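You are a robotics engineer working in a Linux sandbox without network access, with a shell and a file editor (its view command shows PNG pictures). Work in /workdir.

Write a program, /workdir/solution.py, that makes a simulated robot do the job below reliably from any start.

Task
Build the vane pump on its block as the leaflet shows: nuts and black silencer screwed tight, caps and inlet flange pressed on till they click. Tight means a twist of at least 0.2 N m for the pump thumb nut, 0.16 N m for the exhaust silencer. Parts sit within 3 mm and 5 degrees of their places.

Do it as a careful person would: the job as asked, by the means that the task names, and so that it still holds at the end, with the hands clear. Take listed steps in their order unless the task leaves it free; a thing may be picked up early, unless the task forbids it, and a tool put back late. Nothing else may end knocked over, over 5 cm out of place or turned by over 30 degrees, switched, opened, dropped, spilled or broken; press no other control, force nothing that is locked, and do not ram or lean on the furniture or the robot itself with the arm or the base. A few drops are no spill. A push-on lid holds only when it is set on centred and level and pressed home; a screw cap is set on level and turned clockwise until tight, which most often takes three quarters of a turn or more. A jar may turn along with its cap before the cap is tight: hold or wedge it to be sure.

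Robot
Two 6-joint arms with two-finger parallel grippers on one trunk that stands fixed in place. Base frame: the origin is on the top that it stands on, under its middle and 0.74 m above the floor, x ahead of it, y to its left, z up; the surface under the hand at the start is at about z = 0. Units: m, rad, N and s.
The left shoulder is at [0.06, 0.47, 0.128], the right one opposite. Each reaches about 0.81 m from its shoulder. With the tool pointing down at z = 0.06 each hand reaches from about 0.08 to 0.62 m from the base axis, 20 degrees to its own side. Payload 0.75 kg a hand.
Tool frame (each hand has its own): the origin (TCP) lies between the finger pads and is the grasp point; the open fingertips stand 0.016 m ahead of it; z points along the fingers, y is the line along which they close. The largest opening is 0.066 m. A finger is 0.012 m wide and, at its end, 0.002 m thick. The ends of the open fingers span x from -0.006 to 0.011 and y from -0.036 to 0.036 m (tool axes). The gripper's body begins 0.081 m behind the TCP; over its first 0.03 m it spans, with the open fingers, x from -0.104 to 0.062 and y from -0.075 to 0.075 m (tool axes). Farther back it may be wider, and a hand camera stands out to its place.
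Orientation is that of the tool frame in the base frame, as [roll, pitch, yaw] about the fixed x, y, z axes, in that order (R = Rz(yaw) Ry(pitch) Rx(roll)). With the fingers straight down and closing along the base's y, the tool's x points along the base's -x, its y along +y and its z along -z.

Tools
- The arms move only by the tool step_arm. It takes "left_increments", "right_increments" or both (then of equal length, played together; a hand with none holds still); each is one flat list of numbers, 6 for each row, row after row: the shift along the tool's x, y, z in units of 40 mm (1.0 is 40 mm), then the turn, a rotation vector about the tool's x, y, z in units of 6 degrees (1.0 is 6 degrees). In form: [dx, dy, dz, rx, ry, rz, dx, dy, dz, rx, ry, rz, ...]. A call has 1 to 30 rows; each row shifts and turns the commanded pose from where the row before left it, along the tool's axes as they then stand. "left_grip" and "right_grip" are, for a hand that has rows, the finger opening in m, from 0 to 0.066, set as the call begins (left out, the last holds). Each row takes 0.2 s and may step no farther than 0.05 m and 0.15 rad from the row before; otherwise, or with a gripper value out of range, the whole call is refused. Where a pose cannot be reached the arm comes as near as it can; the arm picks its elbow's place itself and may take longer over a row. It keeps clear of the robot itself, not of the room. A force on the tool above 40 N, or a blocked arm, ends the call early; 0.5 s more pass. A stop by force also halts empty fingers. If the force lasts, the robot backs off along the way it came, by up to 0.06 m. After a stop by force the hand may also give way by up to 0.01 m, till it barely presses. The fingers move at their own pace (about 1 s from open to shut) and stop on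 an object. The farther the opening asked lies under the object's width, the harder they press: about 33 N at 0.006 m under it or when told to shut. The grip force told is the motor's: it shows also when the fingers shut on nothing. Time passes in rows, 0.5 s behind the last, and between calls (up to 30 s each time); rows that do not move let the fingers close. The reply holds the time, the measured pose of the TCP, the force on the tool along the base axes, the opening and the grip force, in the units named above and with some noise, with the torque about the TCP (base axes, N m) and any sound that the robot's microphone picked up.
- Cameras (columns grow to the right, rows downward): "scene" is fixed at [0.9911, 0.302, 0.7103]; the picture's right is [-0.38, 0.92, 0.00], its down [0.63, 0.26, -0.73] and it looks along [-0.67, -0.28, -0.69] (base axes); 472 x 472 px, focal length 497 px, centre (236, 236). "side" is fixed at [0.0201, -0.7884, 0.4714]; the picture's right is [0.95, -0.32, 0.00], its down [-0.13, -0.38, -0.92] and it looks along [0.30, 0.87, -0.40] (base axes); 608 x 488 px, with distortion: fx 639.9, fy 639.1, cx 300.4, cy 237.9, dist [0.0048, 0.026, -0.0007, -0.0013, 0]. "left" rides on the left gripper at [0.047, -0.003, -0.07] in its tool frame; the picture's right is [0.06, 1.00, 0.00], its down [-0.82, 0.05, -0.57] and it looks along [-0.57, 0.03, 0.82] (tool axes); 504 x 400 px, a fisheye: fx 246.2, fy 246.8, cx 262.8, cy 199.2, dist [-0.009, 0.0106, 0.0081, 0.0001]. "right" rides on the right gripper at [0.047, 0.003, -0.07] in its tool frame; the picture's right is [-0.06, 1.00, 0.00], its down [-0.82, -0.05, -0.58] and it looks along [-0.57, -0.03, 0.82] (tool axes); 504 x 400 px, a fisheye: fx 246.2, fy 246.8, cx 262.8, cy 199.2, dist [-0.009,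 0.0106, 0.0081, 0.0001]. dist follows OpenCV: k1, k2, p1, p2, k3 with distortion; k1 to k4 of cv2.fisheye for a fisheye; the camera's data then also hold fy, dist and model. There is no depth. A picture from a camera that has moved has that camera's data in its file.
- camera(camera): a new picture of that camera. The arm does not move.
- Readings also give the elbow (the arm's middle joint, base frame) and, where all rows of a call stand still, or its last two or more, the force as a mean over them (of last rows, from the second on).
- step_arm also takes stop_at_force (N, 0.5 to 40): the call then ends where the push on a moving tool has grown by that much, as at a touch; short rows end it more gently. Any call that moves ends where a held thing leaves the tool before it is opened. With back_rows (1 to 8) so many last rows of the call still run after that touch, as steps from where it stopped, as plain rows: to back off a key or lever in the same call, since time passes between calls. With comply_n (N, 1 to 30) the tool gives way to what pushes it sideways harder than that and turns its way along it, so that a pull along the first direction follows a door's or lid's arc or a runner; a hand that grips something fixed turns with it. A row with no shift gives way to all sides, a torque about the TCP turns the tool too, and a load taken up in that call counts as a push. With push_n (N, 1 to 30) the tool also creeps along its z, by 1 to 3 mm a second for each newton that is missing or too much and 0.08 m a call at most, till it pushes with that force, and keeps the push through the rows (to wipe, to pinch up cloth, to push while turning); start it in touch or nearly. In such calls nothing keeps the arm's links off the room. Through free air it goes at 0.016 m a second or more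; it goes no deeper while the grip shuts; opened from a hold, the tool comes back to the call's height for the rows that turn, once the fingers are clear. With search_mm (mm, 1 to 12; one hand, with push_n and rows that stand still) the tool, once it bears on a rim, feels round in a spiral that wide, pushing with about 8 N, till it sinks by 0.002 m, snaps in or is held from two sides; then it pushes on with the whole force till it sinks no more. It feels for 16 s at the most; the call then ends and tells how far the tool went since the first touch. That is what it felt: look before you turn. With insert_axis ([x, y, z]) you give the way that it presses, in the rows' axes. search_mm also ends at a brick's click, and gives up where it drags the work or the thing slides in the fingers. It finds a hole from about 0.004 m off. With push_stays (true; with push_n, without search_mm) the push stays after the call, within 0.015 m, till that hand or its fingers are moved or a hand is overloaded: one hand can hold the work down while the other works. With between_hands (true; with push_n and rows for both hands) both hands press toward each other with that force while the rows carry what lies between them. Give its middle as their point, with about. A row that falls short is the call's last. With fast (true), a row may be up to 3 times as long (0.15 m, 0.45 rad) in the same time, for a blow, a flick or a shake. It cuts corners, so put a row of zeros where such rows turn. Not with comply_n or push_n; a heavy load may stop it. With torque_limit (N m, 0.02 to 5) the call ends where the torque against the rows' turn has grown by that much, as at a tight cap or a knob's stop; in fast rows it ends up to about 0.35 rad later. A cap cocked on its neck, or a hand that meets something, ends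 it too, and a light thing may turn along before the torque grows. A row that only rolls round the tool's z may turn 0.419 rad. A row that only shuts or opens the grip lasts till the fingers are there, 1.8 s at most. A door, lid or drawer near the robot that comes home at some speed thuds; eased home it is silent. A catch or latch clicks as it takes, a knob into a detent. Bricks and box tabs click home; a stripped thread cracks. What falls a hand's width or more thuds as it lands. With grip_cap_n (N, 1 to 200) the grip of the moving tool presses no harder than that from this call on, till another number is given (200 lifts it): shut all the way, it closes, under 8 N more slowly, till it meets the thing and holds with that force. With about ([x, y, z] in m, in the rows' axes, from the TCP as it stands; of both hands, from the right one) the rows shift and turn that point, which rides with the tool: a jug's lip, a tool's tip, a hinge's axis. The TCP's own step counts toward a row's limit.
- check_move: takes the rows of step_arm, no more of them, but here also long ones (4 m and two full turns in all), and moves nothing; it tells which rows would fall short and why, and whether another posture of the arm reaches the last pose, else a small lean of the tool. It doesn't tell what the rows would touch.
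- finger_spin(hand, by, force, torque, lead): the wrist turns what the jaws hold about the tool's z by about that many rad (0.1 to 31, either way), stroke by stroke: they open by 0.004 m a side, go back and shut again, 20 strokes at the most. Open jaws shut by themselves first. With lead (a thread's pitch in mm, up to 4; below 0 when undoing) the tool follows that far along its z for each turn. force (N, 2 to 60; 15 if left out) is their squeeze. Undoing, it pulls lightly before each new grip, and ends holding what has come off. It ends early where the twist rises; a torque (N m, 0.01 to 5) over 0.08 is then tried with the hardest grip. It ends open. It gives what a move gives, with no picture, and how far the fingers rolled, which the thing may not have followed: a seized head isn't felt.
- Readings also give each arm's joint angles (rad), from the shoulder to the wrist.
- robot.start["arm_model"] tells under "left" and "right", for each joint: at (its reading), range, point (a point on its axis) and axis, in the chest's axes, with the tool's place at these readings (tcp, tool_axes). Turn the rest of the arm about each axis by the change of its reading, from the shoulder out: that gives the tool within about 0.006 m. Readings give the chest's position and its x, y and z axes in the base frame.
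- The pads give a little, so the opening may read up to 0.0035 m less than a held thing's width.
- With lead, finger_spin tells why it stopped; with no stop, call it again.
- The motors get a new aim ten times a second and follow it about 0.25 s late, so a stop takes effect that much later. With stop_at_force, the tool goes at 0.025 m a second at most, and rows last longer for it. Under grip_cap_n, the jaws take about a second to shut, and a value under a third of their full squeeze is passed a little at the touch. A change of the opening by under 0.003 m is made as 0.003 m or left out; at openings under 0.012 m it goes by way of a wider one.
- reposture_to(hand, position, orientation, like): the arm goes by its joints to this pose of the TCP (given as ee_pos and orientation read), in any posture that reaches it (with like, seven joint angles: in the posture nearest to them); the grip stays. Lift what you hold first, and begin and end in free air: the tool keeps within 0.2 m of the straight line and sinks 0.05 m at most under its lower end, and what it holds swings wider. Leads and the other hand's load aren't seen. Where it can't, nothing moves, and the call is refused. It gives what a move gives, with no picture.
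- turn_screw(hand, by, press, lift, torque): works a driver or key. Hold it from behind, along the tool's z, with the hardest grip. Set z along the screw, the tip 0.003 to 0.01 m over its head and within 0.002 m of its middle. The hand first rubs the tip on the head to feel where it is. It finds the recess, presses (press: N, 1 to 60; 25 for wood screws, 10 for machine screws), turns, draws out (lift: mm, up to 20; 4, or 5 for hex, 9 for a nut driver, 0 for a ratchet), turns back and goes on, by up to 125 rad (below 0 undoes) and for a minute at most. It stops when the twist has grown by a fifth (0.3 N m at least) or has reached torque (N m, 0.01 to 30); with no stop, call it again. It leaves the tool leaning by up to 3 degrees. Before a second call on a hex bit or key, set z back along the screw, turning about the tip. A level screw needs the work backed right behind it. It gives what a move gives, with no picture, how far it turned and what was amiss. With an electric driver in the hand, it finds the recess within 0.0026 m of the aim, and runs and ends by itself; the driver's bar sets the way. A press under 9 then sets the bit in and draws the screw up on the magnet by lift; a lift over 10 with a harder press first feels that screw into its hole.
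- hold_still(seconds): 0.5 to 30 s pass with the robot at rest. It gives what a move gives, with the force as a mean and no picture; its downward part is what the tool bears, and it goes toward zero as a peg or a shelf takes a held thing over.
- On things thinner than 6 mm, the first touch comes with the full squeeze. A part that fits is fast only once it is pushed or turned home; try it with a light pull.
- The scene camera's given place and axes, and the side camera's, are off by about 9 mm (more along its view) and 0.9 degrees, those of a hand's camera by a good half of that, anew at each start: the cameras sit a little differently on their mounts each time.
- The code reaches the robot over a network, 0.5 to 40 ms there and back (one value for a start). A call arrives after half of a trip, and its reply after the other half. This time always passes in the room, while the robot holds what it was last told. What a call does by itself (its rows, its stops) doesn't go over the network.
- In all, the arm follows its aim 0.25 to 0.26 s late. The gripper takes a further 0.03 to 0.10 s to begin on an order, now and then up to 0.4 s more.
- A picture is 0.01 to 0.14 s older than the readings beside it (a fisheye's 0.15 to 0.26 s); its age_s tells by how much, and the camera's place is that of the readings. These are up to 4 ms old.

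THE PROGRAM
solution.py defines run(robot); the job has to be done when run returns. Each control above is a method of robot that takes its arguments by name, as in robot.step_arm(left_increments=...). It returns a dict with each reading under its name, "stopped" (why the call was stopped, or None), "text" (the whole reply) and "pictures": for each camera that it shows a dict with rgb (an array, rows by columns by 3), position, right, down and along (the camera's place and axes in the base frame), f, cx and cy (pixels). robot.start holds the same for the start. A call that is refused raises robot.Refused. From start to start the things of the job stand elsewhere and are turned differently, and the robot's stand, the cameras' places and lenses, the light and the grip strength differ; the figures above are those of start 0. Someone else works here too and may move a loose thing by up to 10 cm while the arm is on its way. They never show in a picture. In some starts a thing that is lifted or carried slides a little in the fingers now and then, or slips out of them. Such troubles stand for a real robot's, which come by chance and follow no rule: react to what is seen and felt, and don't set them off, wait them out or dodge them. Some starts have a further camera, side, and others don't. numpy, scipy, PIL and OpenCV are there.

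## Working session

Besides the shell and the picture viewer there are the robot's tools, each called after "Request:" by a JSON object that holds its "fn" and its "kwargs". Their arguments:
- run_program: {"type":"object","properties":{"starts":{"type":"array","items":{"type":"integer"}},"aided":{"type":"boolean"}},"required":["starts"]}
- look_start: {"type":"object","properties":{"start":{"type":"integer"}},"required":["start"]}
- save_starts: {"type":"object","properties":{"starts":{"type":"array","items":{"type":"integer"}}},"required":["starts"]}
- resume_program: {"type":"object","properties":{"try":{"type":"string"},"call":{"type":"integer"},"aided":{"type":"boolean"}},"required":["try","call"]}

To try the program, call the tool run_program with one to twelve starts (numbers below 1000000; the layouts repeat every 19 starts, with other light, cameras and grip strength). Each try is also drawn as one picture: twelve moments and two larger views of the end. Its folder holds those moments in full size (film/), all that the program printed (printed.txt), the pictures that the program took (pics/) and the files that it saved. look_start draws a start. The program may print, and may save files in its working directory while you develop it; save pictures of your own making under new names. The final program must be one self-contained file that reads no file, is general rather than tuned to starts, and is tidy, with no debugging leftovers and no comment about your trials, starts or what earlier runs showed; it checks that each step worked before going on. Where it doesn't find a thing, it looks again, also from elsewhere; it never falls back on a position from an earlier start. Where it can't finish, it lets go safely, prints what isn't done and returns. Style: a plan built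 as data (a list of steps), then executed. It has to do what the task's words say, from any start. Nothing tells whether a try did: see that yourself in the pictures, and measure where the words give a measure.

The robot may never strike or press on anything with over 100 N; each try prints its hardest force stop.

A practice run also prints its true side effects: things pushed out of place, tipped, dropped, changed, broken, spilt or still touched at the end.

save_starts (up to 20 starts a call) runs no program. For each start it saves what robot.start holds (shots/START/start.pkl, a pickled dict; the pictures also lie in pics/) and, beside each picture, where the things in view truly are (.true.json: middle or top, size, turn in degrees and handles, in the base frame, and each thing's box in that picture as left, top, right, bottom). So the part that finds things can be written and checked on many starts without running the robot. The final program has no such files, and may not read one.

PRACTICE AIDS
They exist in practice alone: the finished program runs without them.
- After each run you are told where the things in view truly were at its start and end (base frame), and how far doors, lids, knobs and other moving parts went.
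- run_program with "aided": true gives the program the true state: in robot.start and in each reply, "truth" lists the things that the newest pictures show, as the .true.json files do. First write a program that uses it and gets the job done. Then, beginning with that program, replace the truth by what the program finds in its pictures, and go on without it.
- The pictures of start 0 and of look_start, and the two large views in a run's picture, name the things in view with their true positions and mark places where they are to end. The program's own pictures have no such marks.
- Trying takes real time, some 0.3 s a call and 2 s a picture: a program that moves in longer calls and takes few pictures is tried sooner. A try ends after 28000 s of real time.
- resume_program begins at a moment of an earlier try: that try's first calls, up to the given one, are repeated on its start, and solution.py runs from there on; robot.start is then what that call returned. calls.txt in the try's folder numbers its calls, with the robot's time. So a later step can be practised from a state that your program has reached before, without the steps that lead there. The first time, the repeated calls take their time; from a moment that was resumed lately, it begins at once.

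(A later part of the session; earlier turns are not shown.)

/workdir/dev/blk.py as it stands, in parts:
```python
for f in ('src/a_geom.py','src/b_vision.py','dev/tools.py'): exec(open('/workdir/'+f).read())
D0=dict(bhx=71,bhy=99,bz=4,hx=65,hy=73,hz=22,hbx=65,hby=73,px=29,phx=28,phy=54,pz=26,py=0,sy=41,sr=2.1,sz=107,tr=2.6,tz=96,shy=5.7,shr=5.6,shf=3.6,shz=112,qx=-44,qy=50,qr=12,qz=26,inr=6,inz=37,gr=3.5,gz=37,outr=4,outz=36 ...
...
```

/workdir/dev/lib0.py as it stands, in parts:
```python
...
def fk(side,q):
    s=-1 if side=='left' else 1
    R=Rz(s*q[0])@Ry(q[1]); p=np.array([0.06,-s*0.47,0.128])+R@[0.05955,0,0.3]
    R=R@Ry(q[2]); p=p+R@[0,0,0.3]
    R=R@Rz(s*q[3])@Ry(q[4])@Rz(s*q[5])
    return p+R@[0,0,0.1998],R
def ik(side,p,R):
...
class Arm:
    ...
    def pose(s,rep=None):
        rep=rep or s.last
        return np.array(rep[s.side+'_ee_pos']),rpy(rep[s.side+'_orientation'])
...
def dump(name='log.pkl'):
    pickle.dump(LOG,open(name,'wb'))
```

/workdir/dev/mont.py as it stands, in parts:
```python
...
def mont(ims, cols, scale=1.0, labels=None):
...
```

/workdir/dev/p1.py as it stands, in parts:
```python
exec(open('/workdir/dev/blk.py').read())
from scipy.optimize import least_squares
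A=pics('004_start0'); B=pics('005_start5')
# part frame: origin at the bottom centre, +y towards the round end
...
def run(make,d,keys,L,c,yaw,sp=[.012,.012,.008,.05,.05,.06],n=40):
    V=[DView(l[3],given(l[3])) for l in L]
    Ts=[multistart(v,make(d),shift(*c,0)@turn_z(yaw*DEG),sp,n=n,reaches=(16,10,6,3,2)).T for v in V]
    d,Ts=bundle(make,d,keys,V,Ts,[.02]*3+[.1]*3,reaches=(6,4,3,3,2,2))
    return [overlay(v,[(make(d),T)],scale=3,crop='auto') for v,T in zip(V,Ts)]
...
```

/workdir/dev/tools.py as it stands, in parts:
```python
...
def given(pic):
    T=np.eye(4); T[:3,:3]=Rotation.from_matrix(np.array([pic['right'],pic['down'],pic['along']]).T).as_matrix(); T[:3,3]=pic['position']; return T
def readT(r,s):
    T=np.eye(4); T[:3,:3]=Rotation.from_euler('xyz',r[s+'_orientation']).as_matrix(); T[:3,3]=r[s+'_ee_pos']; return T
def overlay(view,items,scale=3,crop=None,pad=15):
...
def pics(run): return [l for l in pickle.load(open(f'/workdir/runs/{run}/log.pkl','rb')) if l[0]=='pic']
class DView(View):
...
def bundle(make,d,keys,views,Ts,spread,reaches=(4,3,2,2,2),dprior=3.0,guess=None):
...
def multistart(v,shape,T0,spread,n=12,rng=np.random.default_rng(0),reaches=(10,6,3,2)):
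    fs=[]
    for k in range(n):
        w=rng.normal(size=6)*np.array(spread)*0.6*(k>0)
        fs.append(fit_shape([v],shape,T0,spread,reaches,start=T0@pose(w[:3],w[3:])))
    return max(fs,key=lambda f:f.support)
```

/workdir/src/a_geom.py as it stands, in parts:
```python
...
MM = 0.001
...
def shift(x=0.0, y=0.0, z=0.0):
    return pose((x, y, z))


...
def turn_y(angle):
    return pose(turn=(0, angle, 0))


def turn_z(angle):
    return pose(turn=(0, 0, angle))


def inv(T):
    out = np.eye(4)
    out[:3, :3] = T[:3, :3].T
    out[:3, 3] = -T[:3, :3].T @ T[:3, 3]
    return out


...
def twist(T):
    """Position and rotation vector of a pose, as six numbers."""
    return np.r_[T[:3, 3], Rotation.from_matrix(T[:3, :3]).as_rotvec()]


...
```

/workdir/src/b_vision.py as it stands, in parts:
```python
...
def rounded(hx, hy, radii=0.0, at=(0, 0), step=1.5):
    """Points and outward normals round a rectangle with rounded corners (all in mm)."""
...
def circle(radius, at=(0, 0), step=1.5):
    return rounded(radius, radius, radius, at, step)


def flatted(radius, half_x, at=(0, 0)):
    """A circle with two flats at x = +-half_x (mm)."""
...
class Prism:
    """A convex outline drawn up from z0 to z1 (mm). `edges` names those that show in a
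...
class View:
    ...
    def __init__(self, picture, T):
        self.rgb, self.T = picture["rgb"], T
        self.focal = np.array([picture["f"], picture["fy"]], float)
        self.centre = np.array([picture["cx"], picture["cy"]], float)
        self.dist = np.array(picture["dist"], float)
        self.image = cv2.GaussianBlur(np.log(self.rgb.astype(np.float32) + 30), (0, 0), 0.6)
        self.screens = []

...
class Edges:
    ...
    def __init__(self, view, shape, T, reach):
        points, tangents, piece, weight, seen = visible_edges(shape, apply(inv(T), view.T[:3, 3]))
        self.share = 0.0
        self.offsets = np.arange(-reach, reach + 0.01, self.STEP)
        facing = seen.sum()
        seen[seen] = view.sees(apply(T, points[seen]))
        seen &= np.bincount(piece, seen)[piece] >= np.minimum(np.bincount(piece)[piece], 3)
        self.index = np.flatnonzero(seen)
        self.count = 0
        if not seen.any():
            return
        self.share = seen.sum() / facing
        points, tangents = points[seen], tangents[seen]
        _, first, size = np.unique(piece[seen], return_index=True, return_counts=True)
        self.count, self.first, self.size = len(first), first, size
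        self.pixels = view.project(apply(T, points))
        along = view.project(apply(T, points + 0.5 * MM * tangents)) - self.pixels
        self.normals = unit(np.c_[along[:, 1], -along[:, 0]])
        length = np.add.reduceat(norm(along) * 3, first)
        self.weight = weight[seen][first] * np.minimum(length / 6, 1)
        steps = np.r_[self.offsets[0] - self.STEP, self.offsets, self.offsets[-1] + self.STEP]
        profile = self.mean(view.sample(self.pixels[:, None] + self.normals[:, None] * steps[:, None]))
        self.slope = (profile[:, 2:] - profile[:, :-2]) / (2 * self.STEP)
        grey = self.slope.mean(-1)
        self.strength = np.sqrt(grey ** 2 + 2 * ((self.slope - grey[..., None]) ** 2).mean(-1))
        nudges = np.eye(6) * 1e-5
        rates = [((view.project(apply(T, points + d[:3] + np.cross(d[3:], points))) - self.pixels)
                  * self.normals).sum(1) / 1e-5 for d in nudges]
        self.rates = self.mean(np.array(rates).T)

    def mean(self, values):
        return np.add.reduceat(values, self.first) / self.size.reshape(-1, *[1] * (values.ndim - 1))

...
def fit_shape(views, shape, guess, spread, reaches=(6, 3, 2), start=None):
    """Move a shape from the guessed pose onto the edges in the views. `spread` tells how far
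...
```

View /workdir/v/a.png

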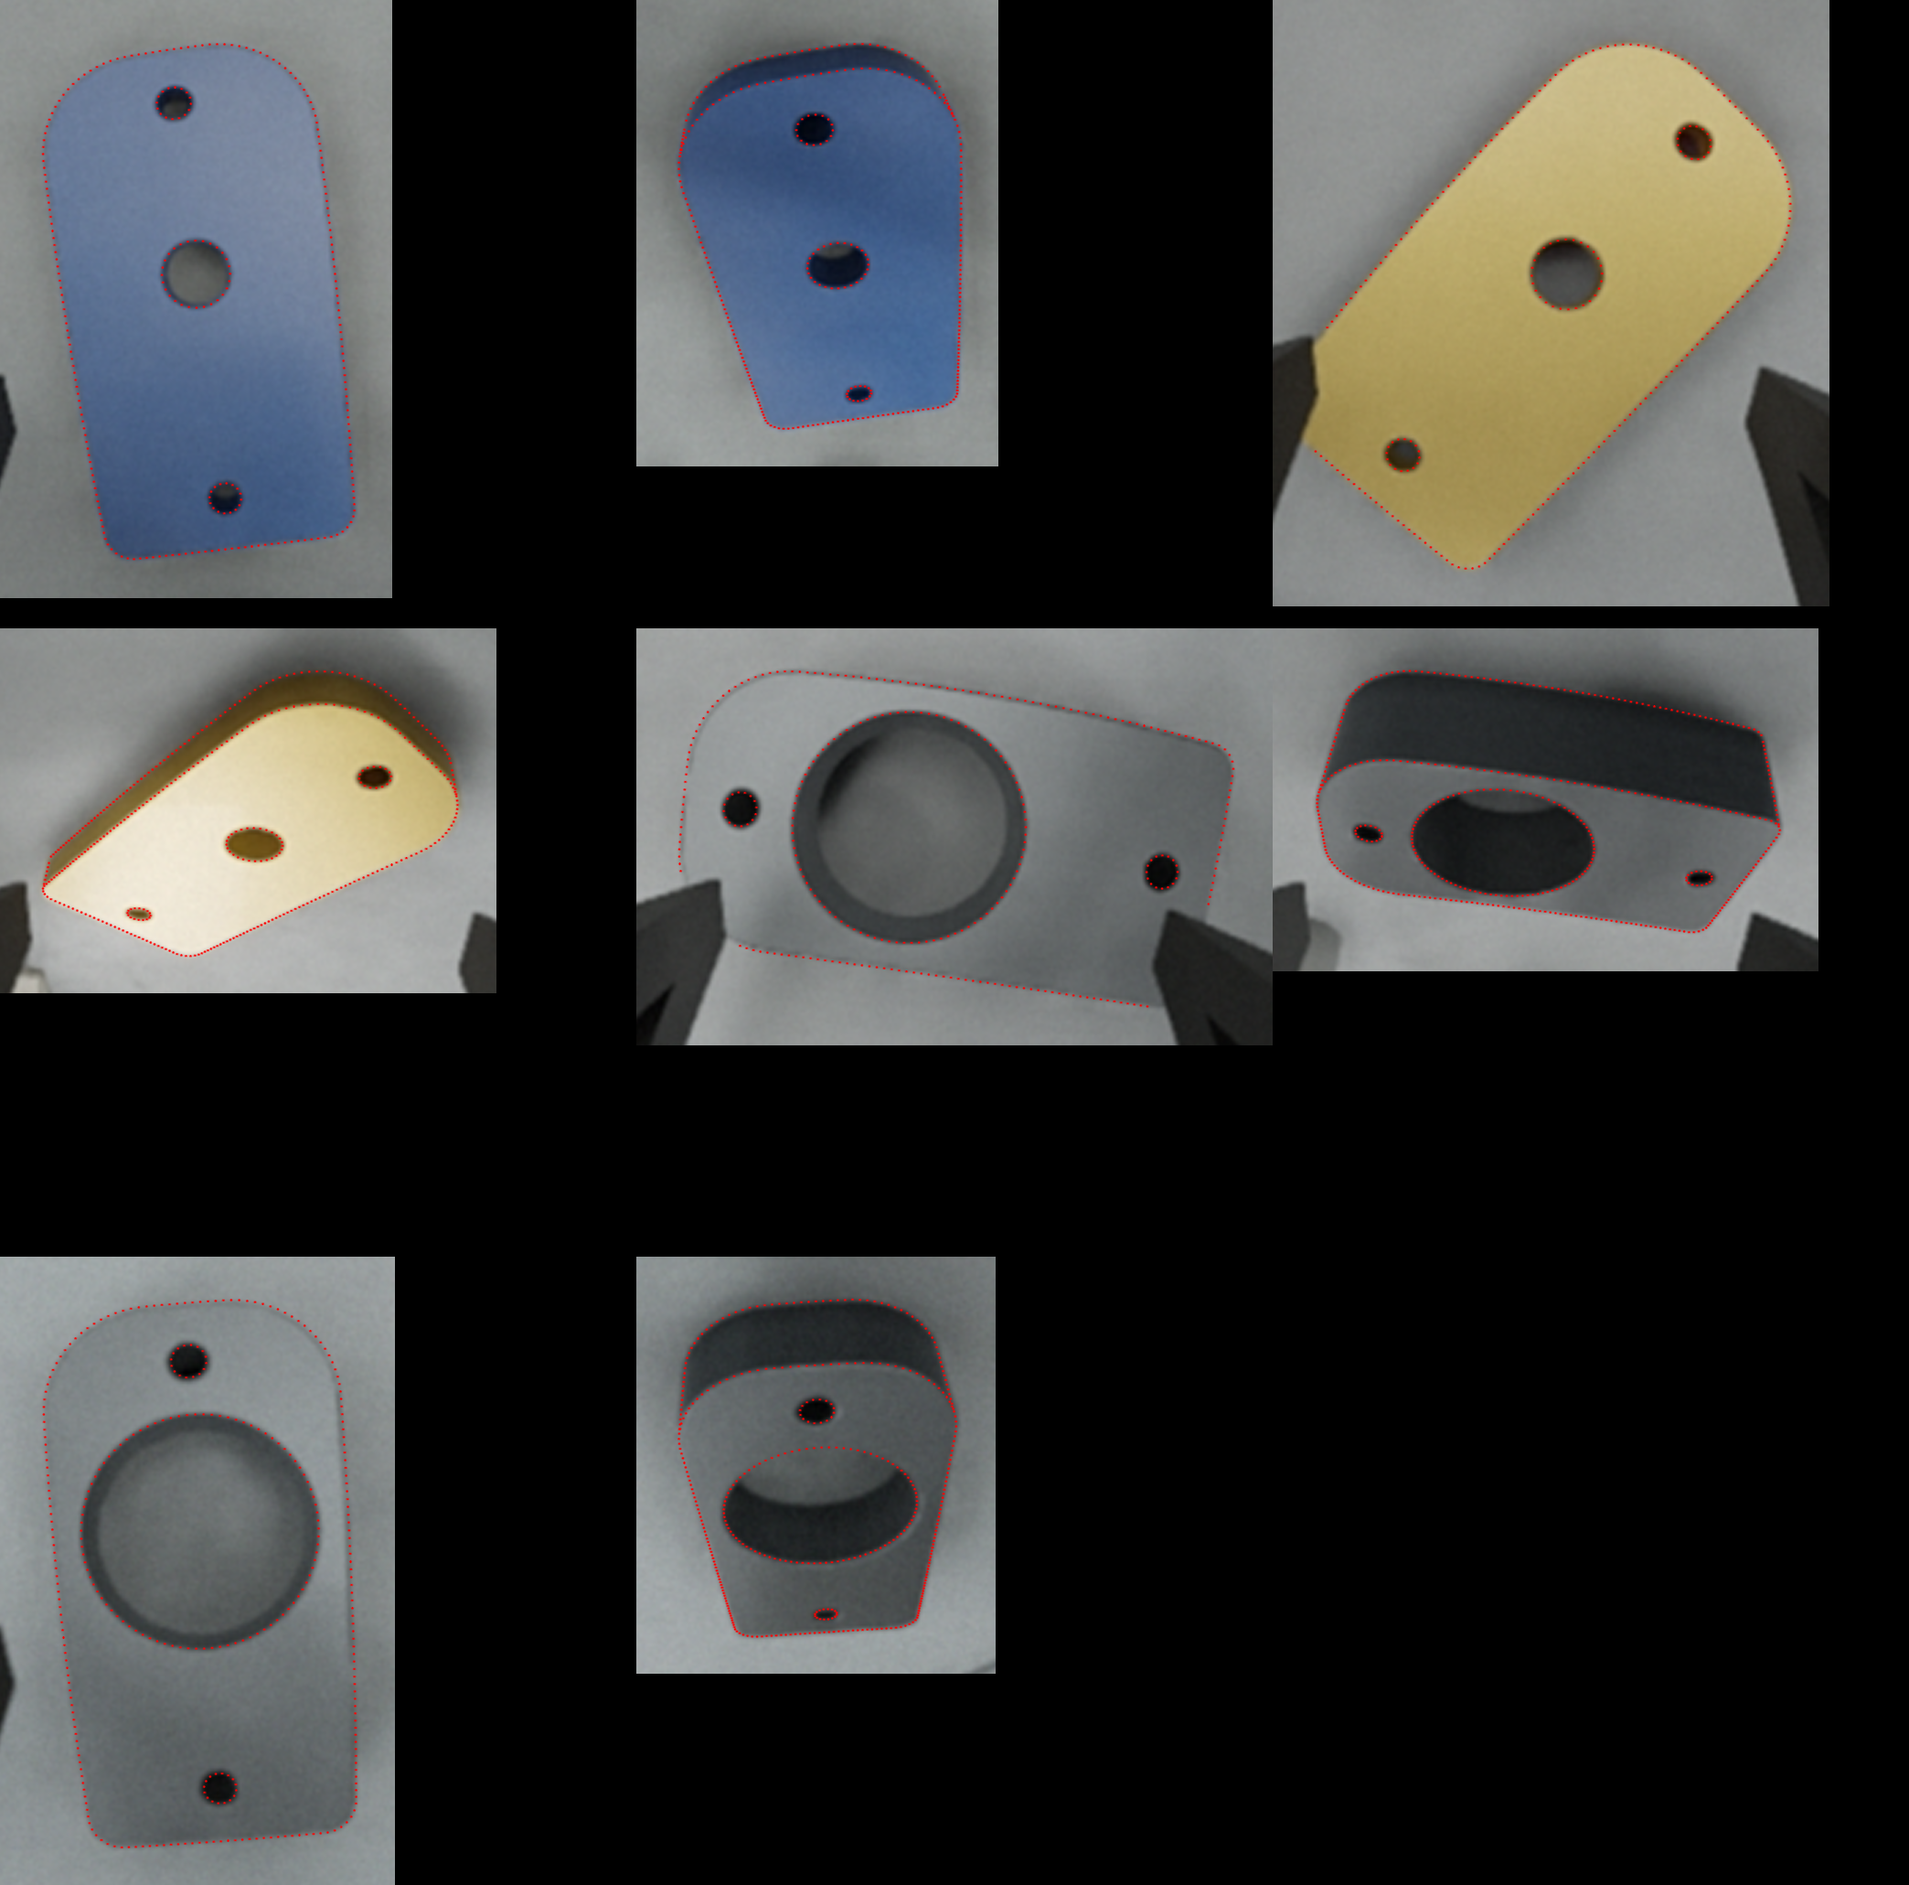

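```bash
cd /workdir; python3 - <<'E'
s=open('src/b_vision.py').read()
s=s.replace("cv2.GaussianBlur(np.log(self.rgb.astype(np.float32) + 30), (0, 0), 0.6)","cv2.GaussianBlur(self.rgb.astype(np.float32), (0, 0), 0.6)")
s=s.replace("(profile[:, 2:] - profile[:, :-2]) / (2 * self.STEP)\n","(profile[:, 2:] - profile[:, :-2]) / (2 * self.STEP) / (profile.mean((1, 2), keepdims=True) + 30)\n")
open('src/b_vision.py','w').write(s)
E
cat > dev/p2.py <<'E'
exec(open('/workdir/dev/p1.py').read().split("if __name__")[0])
def rotor(d):
    g=type('D',(),d)
    S=[Prism(circle(18),0,g.h,'tbs'),Prism(flatted(g.hr,g.hf),0,g.h,'th')]
    for s in (1,-1):
        o=rounded((24-g.si)/2,g.sw,0,(s*(24+g.si)/2,0),step=1); o=o[np.abs(o[:,0])<0.0176]
        S.append(Prism(o,0,g.h,'th'))
    return S
def nut(d):
    g=type('D',(),d)
    return [Prism(circle(g.r),g.z,g.zt,'tbs'),Prism(circle(g.r0),0,g.z,'bs'),Prism(circle(g.hr),0,18,'th')]
def cap(d):
    g=type('D',(),d)
    return [Prism(circle(g.r),0,g.z,'tbs'),Prism(circle(g.r1),g.z,g.h,'t')]
def flange(d):
    g=type('D',(),d)
    return [Prism(circle(15),g.z,30,'tbs'),Prism(circle(g.r0),0,g.z,'bs'),Prism(circle(g.hr),0,30,'th')]
def sil(d):
    g=type('D',(),d)
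    return [Prism(circle(16),g.z0,g.z1,'tbs'),Prism(circle(g.r0),0,g.z0,'bs'),Prism(circle(g.r1),g.z1,40,'t')]
ims=[]
sp=[.012,.012,.008,.03,.03,.06]
ims+=run(rotor,dict(h=20,hr=6.3,hf=4.2,si=6.6,sw=2.3),['hr','hf','si','sw'],A[23:25],(0.236,-0.108),-94+90,sp)
ims+=run(nut,dict(r=13,z=7.1,zt=18,r0=8,hr=3.3),['z','r0','hr'],A[25:27],(0.321,-0.16),0,sp)
ims+=run(cap,dict(r=11,z=15.2,h=17,r1=9.5),['z','r1'],A[27:29],(0.41,-0.283),0,sp)
ims+=run(cap,dict(r=10,z=16.5,h=18,r1=8.5),['z','r1'],B[51:53],(0.316,-0.148),0,sp)
ims+=run(flange,dict(z=27.1,r0=10,hr=8),['z','r0','hr'],B[41:43],(0.168,0.13),0,sp)
V=[DView(l[3],given(l[3])) for l in B[47:51]]
d=dict(z0=8.1,z1=37,r0=10,r1=13)
T0=shift(0.411,-0.167,0.016)@turn_z(81*DEG)@turn_y(-90*DEG)@shift(z=-0.02)
Ts=[multistart(v,sil(d),T0,[.008,.012,.012,.05,.05,.05],n=40,reaches=(16,10,6,3,2)).T for v in V]
d,Ts=bundle(sil,d,list(d),V,Ts,[.02]*3+[.1]*3,reaches=(6,4,3,3,2,2))
ims+=[overlay(v,[(sil(d),T)],scale=3,crop='auto') for v,T in zip(V,Ts)]
cv2.imwrite('v/a.png',mont(ims,5,1.2))
E
time python3 dev/p2.py; python3 dev/p1.py >&2 ; python3 dev/p2.py >/dev/null
```

```text
hr=6.24(0.20) hf=4.05(0.16) si=7.47(0.30) sw=2.27(0.14)
scores [0.95 0.74]
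z=7.95(0.76) r0=7.96(0.80) hr=3.83(0.24)
scores [0.93 0.78]
z=16.84(0.47) r1=11.00(0.17)
scores [0.96 0.85]
z=17.87(0.44) r1=10.02(0.19)
scores [0.96 0.82]
z=29.93(0.45) r0=10.56(0.35) hr=7.52(0.16)
scores [0.85 0.78]
z0=8.54(0.23) z1=38.86(0.20) r0=10.68(0.23) r1=12.28(0.23)
scores [0.68 0.57 0.68 0.57]
real	0m5.911s
user	0m6.006s
sys	0m0.156s
R1=20.10(0.49) R2=6.30(1.11) hr=3.60(0.15) y1=42.13(0.35) y2=-42.15(0.44) cr=6.99(0.16) cx=0.10(0.25) cy=5.94(0.35)
scores [0.78 0.88]
R1=20.07(0.56) R2=5.57(1.29) hr=3.57(0.16) y1=42.20(0.37) y2=-42.35(0.44) cr=6.88(0.16) cx=-0.04(0.27) cy=5.81(0.38)
scores [0.88 0.9 ]
R1=19.52(0.78) R2=4.63(0.84) hr=3.63(0.17) y1=41.98(0.41) y2=-42.47(0.41) cr=22.60(0.11) cx=0.16(0.17) cy=8.65(0.28)
scores [0.77 0.81]
R1=20.13(0.53) R2=6.70(1.19) hr=3.59(0.15) y1=42.03(0.36) y2=-41.91(0.45) cr=22.42(0.11) cx=-0.24(0.15) cy=9.16(0.29)
scores [0.8  0.74]
```

View /workdir/v/a.png

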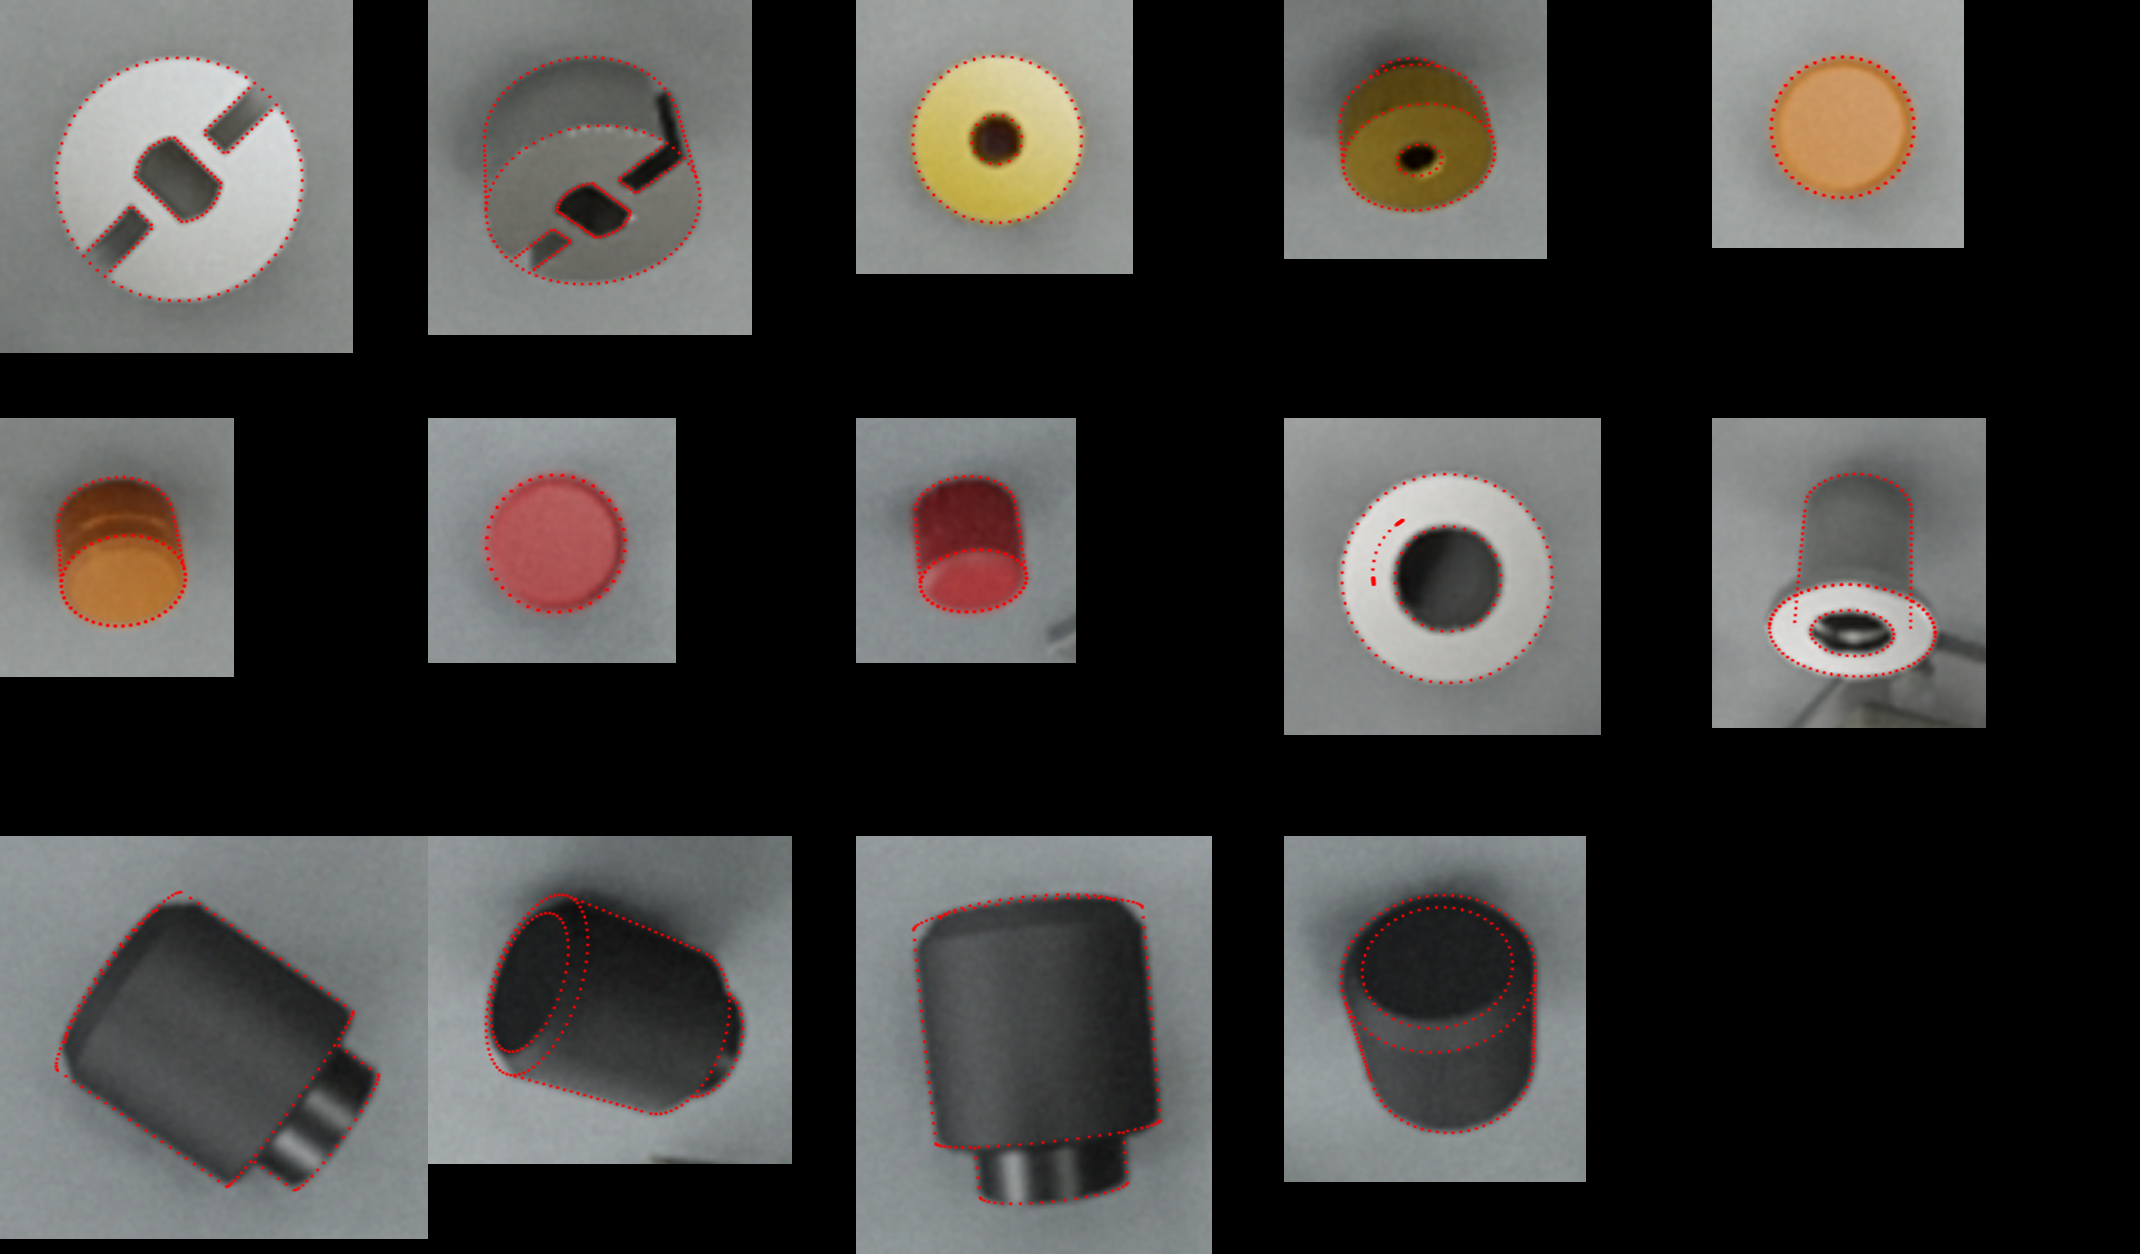

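```bash
cd /workdir; cat > dev/b4.py <<'E'
exec(open('/workdir/dev/blk.py').read())
Ts,meta,d=pickle.load(open('dev/b3.pkl','rb'))
PP={r:pics(r) for r in set(m[0] for m in meta)}
V=[DView(PP[r][i][3],given(PP[r][i][3])) for r,i in meta]
sel=[k for k,(r,i) in enumerate(meta) if PP[r][i][2]!='tri' or i==11]
def block(d):
    g=type('D',(),d)
    S=[Prism(rounded(g.bhx,g.bhy,0,step=2.5),0,g.bz,'t'),Prism(rounded(g.hx,g.hy,4,step=2.5),g.bz,g.hz,'t'),Prism(rounded(g.hbx,g.hby,4,step=2.5),g.bz,g.bz+1,'b'),
       Prism(rounded(g.phx,g.phy,[g.R1,g.R1,g.R2,g.R2],(g.px,0),step=2),g.hz,g.pz,'t')]
    for s in (1,-1): S+=[Prism(circle(g.sr,(g.px,s*42)),g.pz,g.tz,'s'),Prism(circle(g.tr,(g.px,s*42)),g.tz,g.sz,'ts')]
    S.append(Prism(flatted(g.shr,g.shf,(g.px,6)),g.pz,g.shz,'bs')); S.append(Prism(flatted(g.shr2,g.shf2,(g.px,6)),g.shz,g.shz2,'t'))
    for y,r,z in ((g.qy,g.inr,g.inz),(0,g.gr,g.gz),(-g.qy,g.outr,g.outz)):
        S+=[Prism(circle(g.qr,(g.qx,y)),g.hz,g.qz,'t'),Prism(circle(r,(g.qx,y)),g.qz,z,'tbs')]
    S.append(Prism(rounded(g.rhx,g.rhy,0,(g.rx,0),step=2.5),0,g.rz,'t'))
    for y,z in ((54,33),(18,33),(-18,23),(-54,23)): S.append(Prism(rounded(g.vw,g.vt,0,(g.rx,y)),g.rz,z,'ts'))
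    return S
d.update(hbx=65.5,hby=74.5,rz=9.1,shr2=4.8,shf2=2.9,shz2=118.1,shz=116,tz=103,bz=4.05)
keys=[k for k in d if k not in ('tz','vt','vw','lift','ir2','bx','by','bolz','py','sy','shy','vx','sx','shx')]
sp=[.02]*3+[.1]*3
d,T2=bundle(block,d,keys,[V[k] for k in sel],[Ts[k] for k in sel],sp,reaches=(3,3,2,2,2))
F=[multistart(v,block(d),T,[.004]*3+[.02]*3,n=4,reaches=(5,3,2,2)) for v,T in zip(V,Ts)]
F=[fit_shape([v],block(d),f.T,[.02]*3+[.1]*3,(2,2)) for v,f in zip(V,F)]
pickle.dump(([f.T for f in F],meta,d,[f.covariance for f in F]),open('dev/b4.pkl','wb'))
for (r,i),f in zip(meta,F):
    if i%3==0: print(r,i,round(f.score,2),twist(f.T)*[1000,1000,1000,57,57,57],np.sqrt(np.diag(f.covariance))*[1000,1000,1000,57,57,57])
E
python3 dev/b4.py
cat > dev/k1.py <<'E'
exec(open('/workdir/dev/blk.py').read())
import lib0
from scipy.optimize import least_squares
Ts,meta,d,C=pickle.load(open('dev/b4.pkl','rb'))
logs={r:pickle.load(open(f'runs/{r}/log.pkl','rb')) for r in set(m[0] for m in meta)}
MOUNT={'left':pose([.047,-.003,-.0692],[-0.4900,-0.4622,1.4605]),'right':pose([.0475,.003,-.0705],[-0.4688,-0.4988,1.5755])}
def FK(side,q):
    T=np.eye(4); T[:3,3],T[:3,:3]=lib0.fk(side,q); return T
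for run,side,c in (('005_start5','left',(0.14,0)),('005_start5','right',(0.14,0)),('004_start0','left',(0.24,0.05))):
    data=[]; k=0
    for l in logs[run]:
        if l[0]!='pic': last=l; continue
        if (run,k) in meta and l[1]==side:
            j=meta.index((run,k)); Tr=readT(l[4],side); q=lib0.ik(side,Tr[:3,3],Tr[:3,:3]); qc=lib0.ik(side,last[2],last[3])
            data.append((q,inv(given(l[3]))@Ts[j],qc,l[2]))
        k+=1
    B=shift(c[0]-d['rx']*MM,c[1],0)
    def res(x,mode,show=False):
        r=[]
        for q,CB,qc,tag in data:
            qq=q+x[:6]
            W=pose(x[12:15],x[15:18]) if mode>=2 else np.eye(4)
            e=twist(inv(W@FK(side,qq)@MOUNT[side]@pose(x[6:9],x[9:12])@CB@shift(0.03,0,0.08))@B@shift(0.03,0,0.08))
            if show: print(tag,e*[1000,1000,1000,57,57,57],(qc-q)*1000)
            r+=list(e/[.0005,.0005,.0005,.004,.004,.002])
        return np.r_[r,x[:6]/0.05,x[6:9]/0.005,x[9:12]/0.01,x[12:15]/0.02,x[15:18]/.05]
    for mode in (1,2):
        s=least_squares(res,np.zeros(18),args=(mode,),loss='soft_l1')
        print(run,side,mode,'rms',np.sqrt(np.mean(s.fun[:-18].reshape(-1,6)**2,0))*[.5,.5,.5,.23,.23,.11],'\n dq deg',s.x[:6]*57.3,'mount',s.x[6:9]*1000,s.x[9:12]*57.3,'W',s.x[12:15]*1000,s.x[15:]*57.3)
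    if side=='left' and run[2]=='5': res(s.x,2,True)
E
python3 dev/k1.py
```

```text
bhx=70.52(0.09) bhy=100.72(0.11) bz=5.34(0.23) hx=64.96(0.07) hy=73.75(0.08) hz=25.69(0.20) hbx=63.58(3.00) hby=72.81(3.00) px=29.16(0.06) phx=28.75(0.05) phy=54.89(0.09) pz=33.52(0.23) sr=2.90(0.03) sz=112.81(0.23) tr=2.14(0.05) shr=5.88(0.04) shf=3.89(0.08) shz=116.01(3.00) qx=-43.02(0.06) qy=51.10(0.06) qr=11.99(0.03) qz=32.08(0.19) inr=5.97(0.06) inz=42.27(0.29) gr=3.48(0.07) gz=42.28(0.36) outr=3.73(0.09) outz=38.10(0.41) rx=-120.89(0.12) rhx=14.15(0.05) rhy=70.04(0.14) rz=10.06(0.21) R1=20.59(0.31) R2=7.23(0.59) shr2=3.96(0.06) shf2=2.72(0.07) shz2=118.78(0.22)
scores [0.57 0.67 0.64 0.67 0.64 0.68 0.68 0.68 0.65 0.65 0.65 0.69 0.55 0.67 0.56 0.58 0.57 0.61 0.63 0.66 0.63 0.64 0.62 0.61 0.64 0.7  0.72 0.69 0.73 0.73 0.76]
005_start5 0 0.62 [267.287   7.708  -3.968   1.645  -1.064  -1.089] [0.112 0.123 0.253 0.115 0.165 0.09 ]
005_start5 3 0.72 [270.89    3.004  -2.461   1.259  -1.81   -0.814] [0.179 0.212 0.249 0.151 0.177 0.104]
005_start5 6 0.71 [265.899   0.009  -5.133   0.686  -0.845  -1.105] [0.127 0.123 0.284 0.121 0.103 0.084]
005_start5 9 0.7 [260.303   6.031  -6.52    1.313  -0.217  -1.318] [0.109 0.11  0.27  0.106 0.114 0.074]
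005_start5 12 0.74 [268.155   3.872  -5.576   1.137  -1.002  -1.163] [0.09  0.118 0.242 0.108 0.12  0.07 ]
005_start5 15 0.74 [269.809   4.115  -4.508   1.145  -1.414  -1.139] [0.087 0.111 0.225 0.101 0.12  0.067]
005_start5 18 0.73 [269.009   4.033  -4.763   1.13   -1.205  -1.139] [0.088 0.115 0.228 0.106 0.112 0.069]
005_start5 21 0.69 [268.376   4.239  -4.819   1.078  -1.29   -1.134] [0.092 0.124 0.245 0.12  0.115 0.074]
005_start5 24 0.74 [267.638   4.253  -3.769   1.29   -1.033  -0.809] [0.092 0.122 0.248 0.113 0.121 0.073]
005_start5 27 0.74 [268.406   3.708  -5.183   1.165  -1.188  -1.157] [0.088 0.113 0.231 0.106 0.125 0.068]
005_start5 30 0.61 [269.8    -4.589   1.355  -1.812  -3.381  -0.059] [0.098 0.129 0.226 0.148 0.154 0.084]
005_start5 33 0.66 [272.548  -5.78   -0.715  -2.33   -3.635  -0.281] [0.097 0.127 0.238 0.132 0.115 0.08 ]
005_start5 36 0.67 [269.088  -3.244   0.402  -1.957  -2.881  -0.887] [0.101 0.125 0.286 0.125 0.156 0.081]
004_start0 0 0.66 [354.819  60.512   4.962   0.933   1.228   3.786] [0.129 0.112 0.243 0.106 0.167 0.101]
004_start0 3 0.75 [359.421  63.139   1.218   0.503   2.899   3.288] [0.106 0.217 0.278 0.159 0.112 0.095]
004_start0 6 0.76 [364.511  59.476   5.862   0.365   0.818   4.012] [0.101 0.108 0.264 0.106 0.114 0.078]
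005_start5 left 1 rms [0.3988 0.2823 0.4591 0.0943 0.1359 0.0697] 
 dq deg [-0.2149 -0.549   0.3489  0.9593 -0.5342  0.88  ] mount [-1.4503 -0.3065 -2.5265] [ 0.2732 -0.4624 -0.315 ] W [0. 0. 0.] [0. 0. 0.]
005_start5 left 2 rms [0.3622 0.2319 0.3955 0.0712 0.1137 0.0677] 
 dq deg [-0.0691 -0.8878  0.1529  0.6907 -0.5039  0.7376] mount [-1.6841 -0.0338 -2.8098] [ 0.2709 -0.3662 -0.2524] W [-1.2787  0.1643 -1.9337] [0.2781 0.554  0.2854]
block 0 0 [ 0.0181  0.2752 -0.186  -0.0612  0.0198 -0.0041] [ 2.5691 -7.5274 -9.7383 -1.4146 -9.6374  4.2383]
block 0 -17 [ 0.2049 -0.0362  0.452  -0.1535 -0.1493  0.016 ] [ -4.2856  -2.7719 -23.4179   7.5501   8.0701  -1.0552]
block -45 10 [-0.2222  0.0482 -0.0496  0.0236  0.129  -0.02  ] [  2.9327 -40.5671   5.4624  -2.4041  -9.0074  -0.6076]
block -45 30 [-0.1376  0.1376  0.3572  0.0399  0.0451 -0.0062] [  1.6561 -29.7126  -2.862   -2.4572   1.3132   4.0307]
block -90 20 [-0.0555 -0.1196 -0.3653  0.1573  0.1829 -0.0358] [ -2.1549  -4.897  -11.3306   2.6793  -2.1683  -2.5574]
block -90 0 [-0.1414 -0.0977 -0.1261 -0.0605  0.0334  0.0073] [  3.0823  -2.8762 -22.3153  -5.414   10.912    0.9446]
block -135 0 [-0.1309  0.0981  0.1045 -0.0261 -0.0593 -0.0152] [ -0.4953  -2.9125 -23.1851  -2.7103  10.4512  -4.2761]
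block -170 0 [-0.0334 -0.0939 -0.1541 -0.1162  0.0738  0.0466] [ -1.0541  -1.5028 -24.465    1.5228  12.3118  -4.3011]
block 45 0 [-0.0299 -0.0974 -0.1014  0.0766  0.0789 -0.1008] [  3.0305  -5.4655 -17.5927  -1.9584   6.7983   2.4941]
block 90 -17 [ 0.0841 -0.1196  0.7588 -0.0004 -0.1468  0.014 ] [ -3.5503 -40.8997   3.0734   5.0509  -6.4324   1.4541]
block 0 20 [ 0.1367  0.0455 -0.0913  0.0365  0.0103  0.0244] [  0.3092  -6.234  -13.5579  -5.4116   1.1784  -4.5939]
tri [-0.0861  0.0585  0.3726  0.0285 -0.0452  0.0354] [  1.8978  -2.8128 -18.5621   3.7087   8.303   -1.0938]
tri [ 0.7443  0.4306  0.7438  0.0182 -0.2242  0.1153] [  2.764   -3.7467 -19.8467  -0.2935   8.2554   6.2577]
tri [ 0.2383  0.3136 -0.1841 -0.0269  0.0352 -0.0101] [  0.1944  -5.0247 -16.7926   8.3037   6.0815  -2.7934]
tri [ 0.1977 -0.0214  0.1182 -0.0198 -0.0522 -0.0468] [  2.7523  -5.4947 -18.0378   2.1918   7.2561   4.5533]
tri [-0.6389 -0.3572 -0.303  -0.0119  0.1949 -0.0843] [ -4.2728 -18.6879  -5.3138  -1.8801   1.6679  -6.7312]
tri [-0.5794 -0.2146  0.0247 -0.0045 -0.0522 -0.0461] [ -1.8739 -31.263   -0.461   -3.1265  -1.2014  -9.5226]
tri [-0.5507 -0.3245 -0.1555  0.0647  0.1285 -0.0331] [ -1.9497 -40.3581  -3.8247  -4.9764   1.9081  -5.9728]
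tri [-0.4858 -0.1289 -0.0414  0.0532  0.0345  0.0283] [ -2.9557 -46.2179   1.424   -5.4379  -3.6644  -2.6566]
tri [-0.3032 -0.215  -0.0535  0.0307  0.0462 -0.0017] [ -3.138  -46.564    3.1439  -2.1593  -6.4085  -9.7193]
tri [-0.1174  0.0243  0.0114  0.007   0.0394  0.1041] [ -3.9979 -43.0069  -0.2686  -1.4317  -3.1506  -4.8978]
tri [-0.1044 -0.0221 -0.359   0.0897  0.177  -0.0335] [ -1.5416 -42.2956  -1.1588   2.1192  -0.4376  -6.435 ]
tri [ 0.8617 -0.5095  0.146  -0.0881 -0.1987  0.0291] [  3.924  -29.4719 -13.2935   0.4475   2.8425   4.3816]
tri [ 0.2643  0.4468 -0.6142  0.0875 -0.0388  0.0223] [  2.6716 -16.7664 -18.3459   1.9631   4.75     1.228 ]
tri [ 0.6655 -0.0917 -1.2308 -0.131  -0.1605 -0.2703] [  0.8915  -7.5484 -14.3718   3.6555   3.4293  -0.6595]
tri [ 0.1025  0.1174  0.1699  0.0229 -0.1489  0.0468] [  1.7769  -4.1121 -18.068    0.3193   7.3214   4.7942]
tri [0.0363 0.4647 0.1321 0.0289 0.0447 0.0765] [  0.1807  -4.1719 -18.6791   8.2983   8.5671  -1.1925]
tri [ 0.414   0.1041  0.531  -0.0876 -0.0463  0.0096] [  1.4679  -7.282  -15.5378   3.7357   4.7113   3.9717]
005_start5 right 1 rms [0.3445 0.4938 0.7307 0.2151 0.1541 0.0747] 
 dq deg [-1.2972 -0.9322  0.7177  3.6077 -0.0928 -1.5635] mount [-0.6353 -1.0589  3.9581] [-0.239   0.492   0.2179] W [0. 0. 0.] [0. 0. 0.]
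005_start5 right 2 rms [0.1733 0.1938 0.2511 0.1401 0.0995 0.06  ] 
 dq deg [-0.6575 -0.6147  0.2695  3.3978 -0.2074 -1.216 ] mount [-0.2403 -1.1758  4.2712] [-0.2341  0.3834  0.1809] W [ 2.7311 -3.2156  2.2148] [-0.002   0.3741 -0.2544]
004_start0 left 1 rms [0.5078 0.4641 0.8509 0.1423 0.1367 0.0554] 
 dq deg [ 0.7536 -0.3203  0.3307 -0.5861 -1.4362 -2.8658] mount [-2.4104  0.5407  7.8729] [-0.0376  0.0985  0.2075] W [0. 0. 0.] [0. 0. 0.]
004_start0 left 2 rms [0.1178 0.1581 0.157  0.0657 0.089  0.0444] 
 dq deg [ 0.48    0.4138 -0.4562 -0.7206 -1.388  -3.4247] mount [-1.4886  1.187   7.5462] [0.1299 0.0477 0.1657] W [-4.6271 -1.1744  2.2891] [-0.2895  0.072   0.2628]
```

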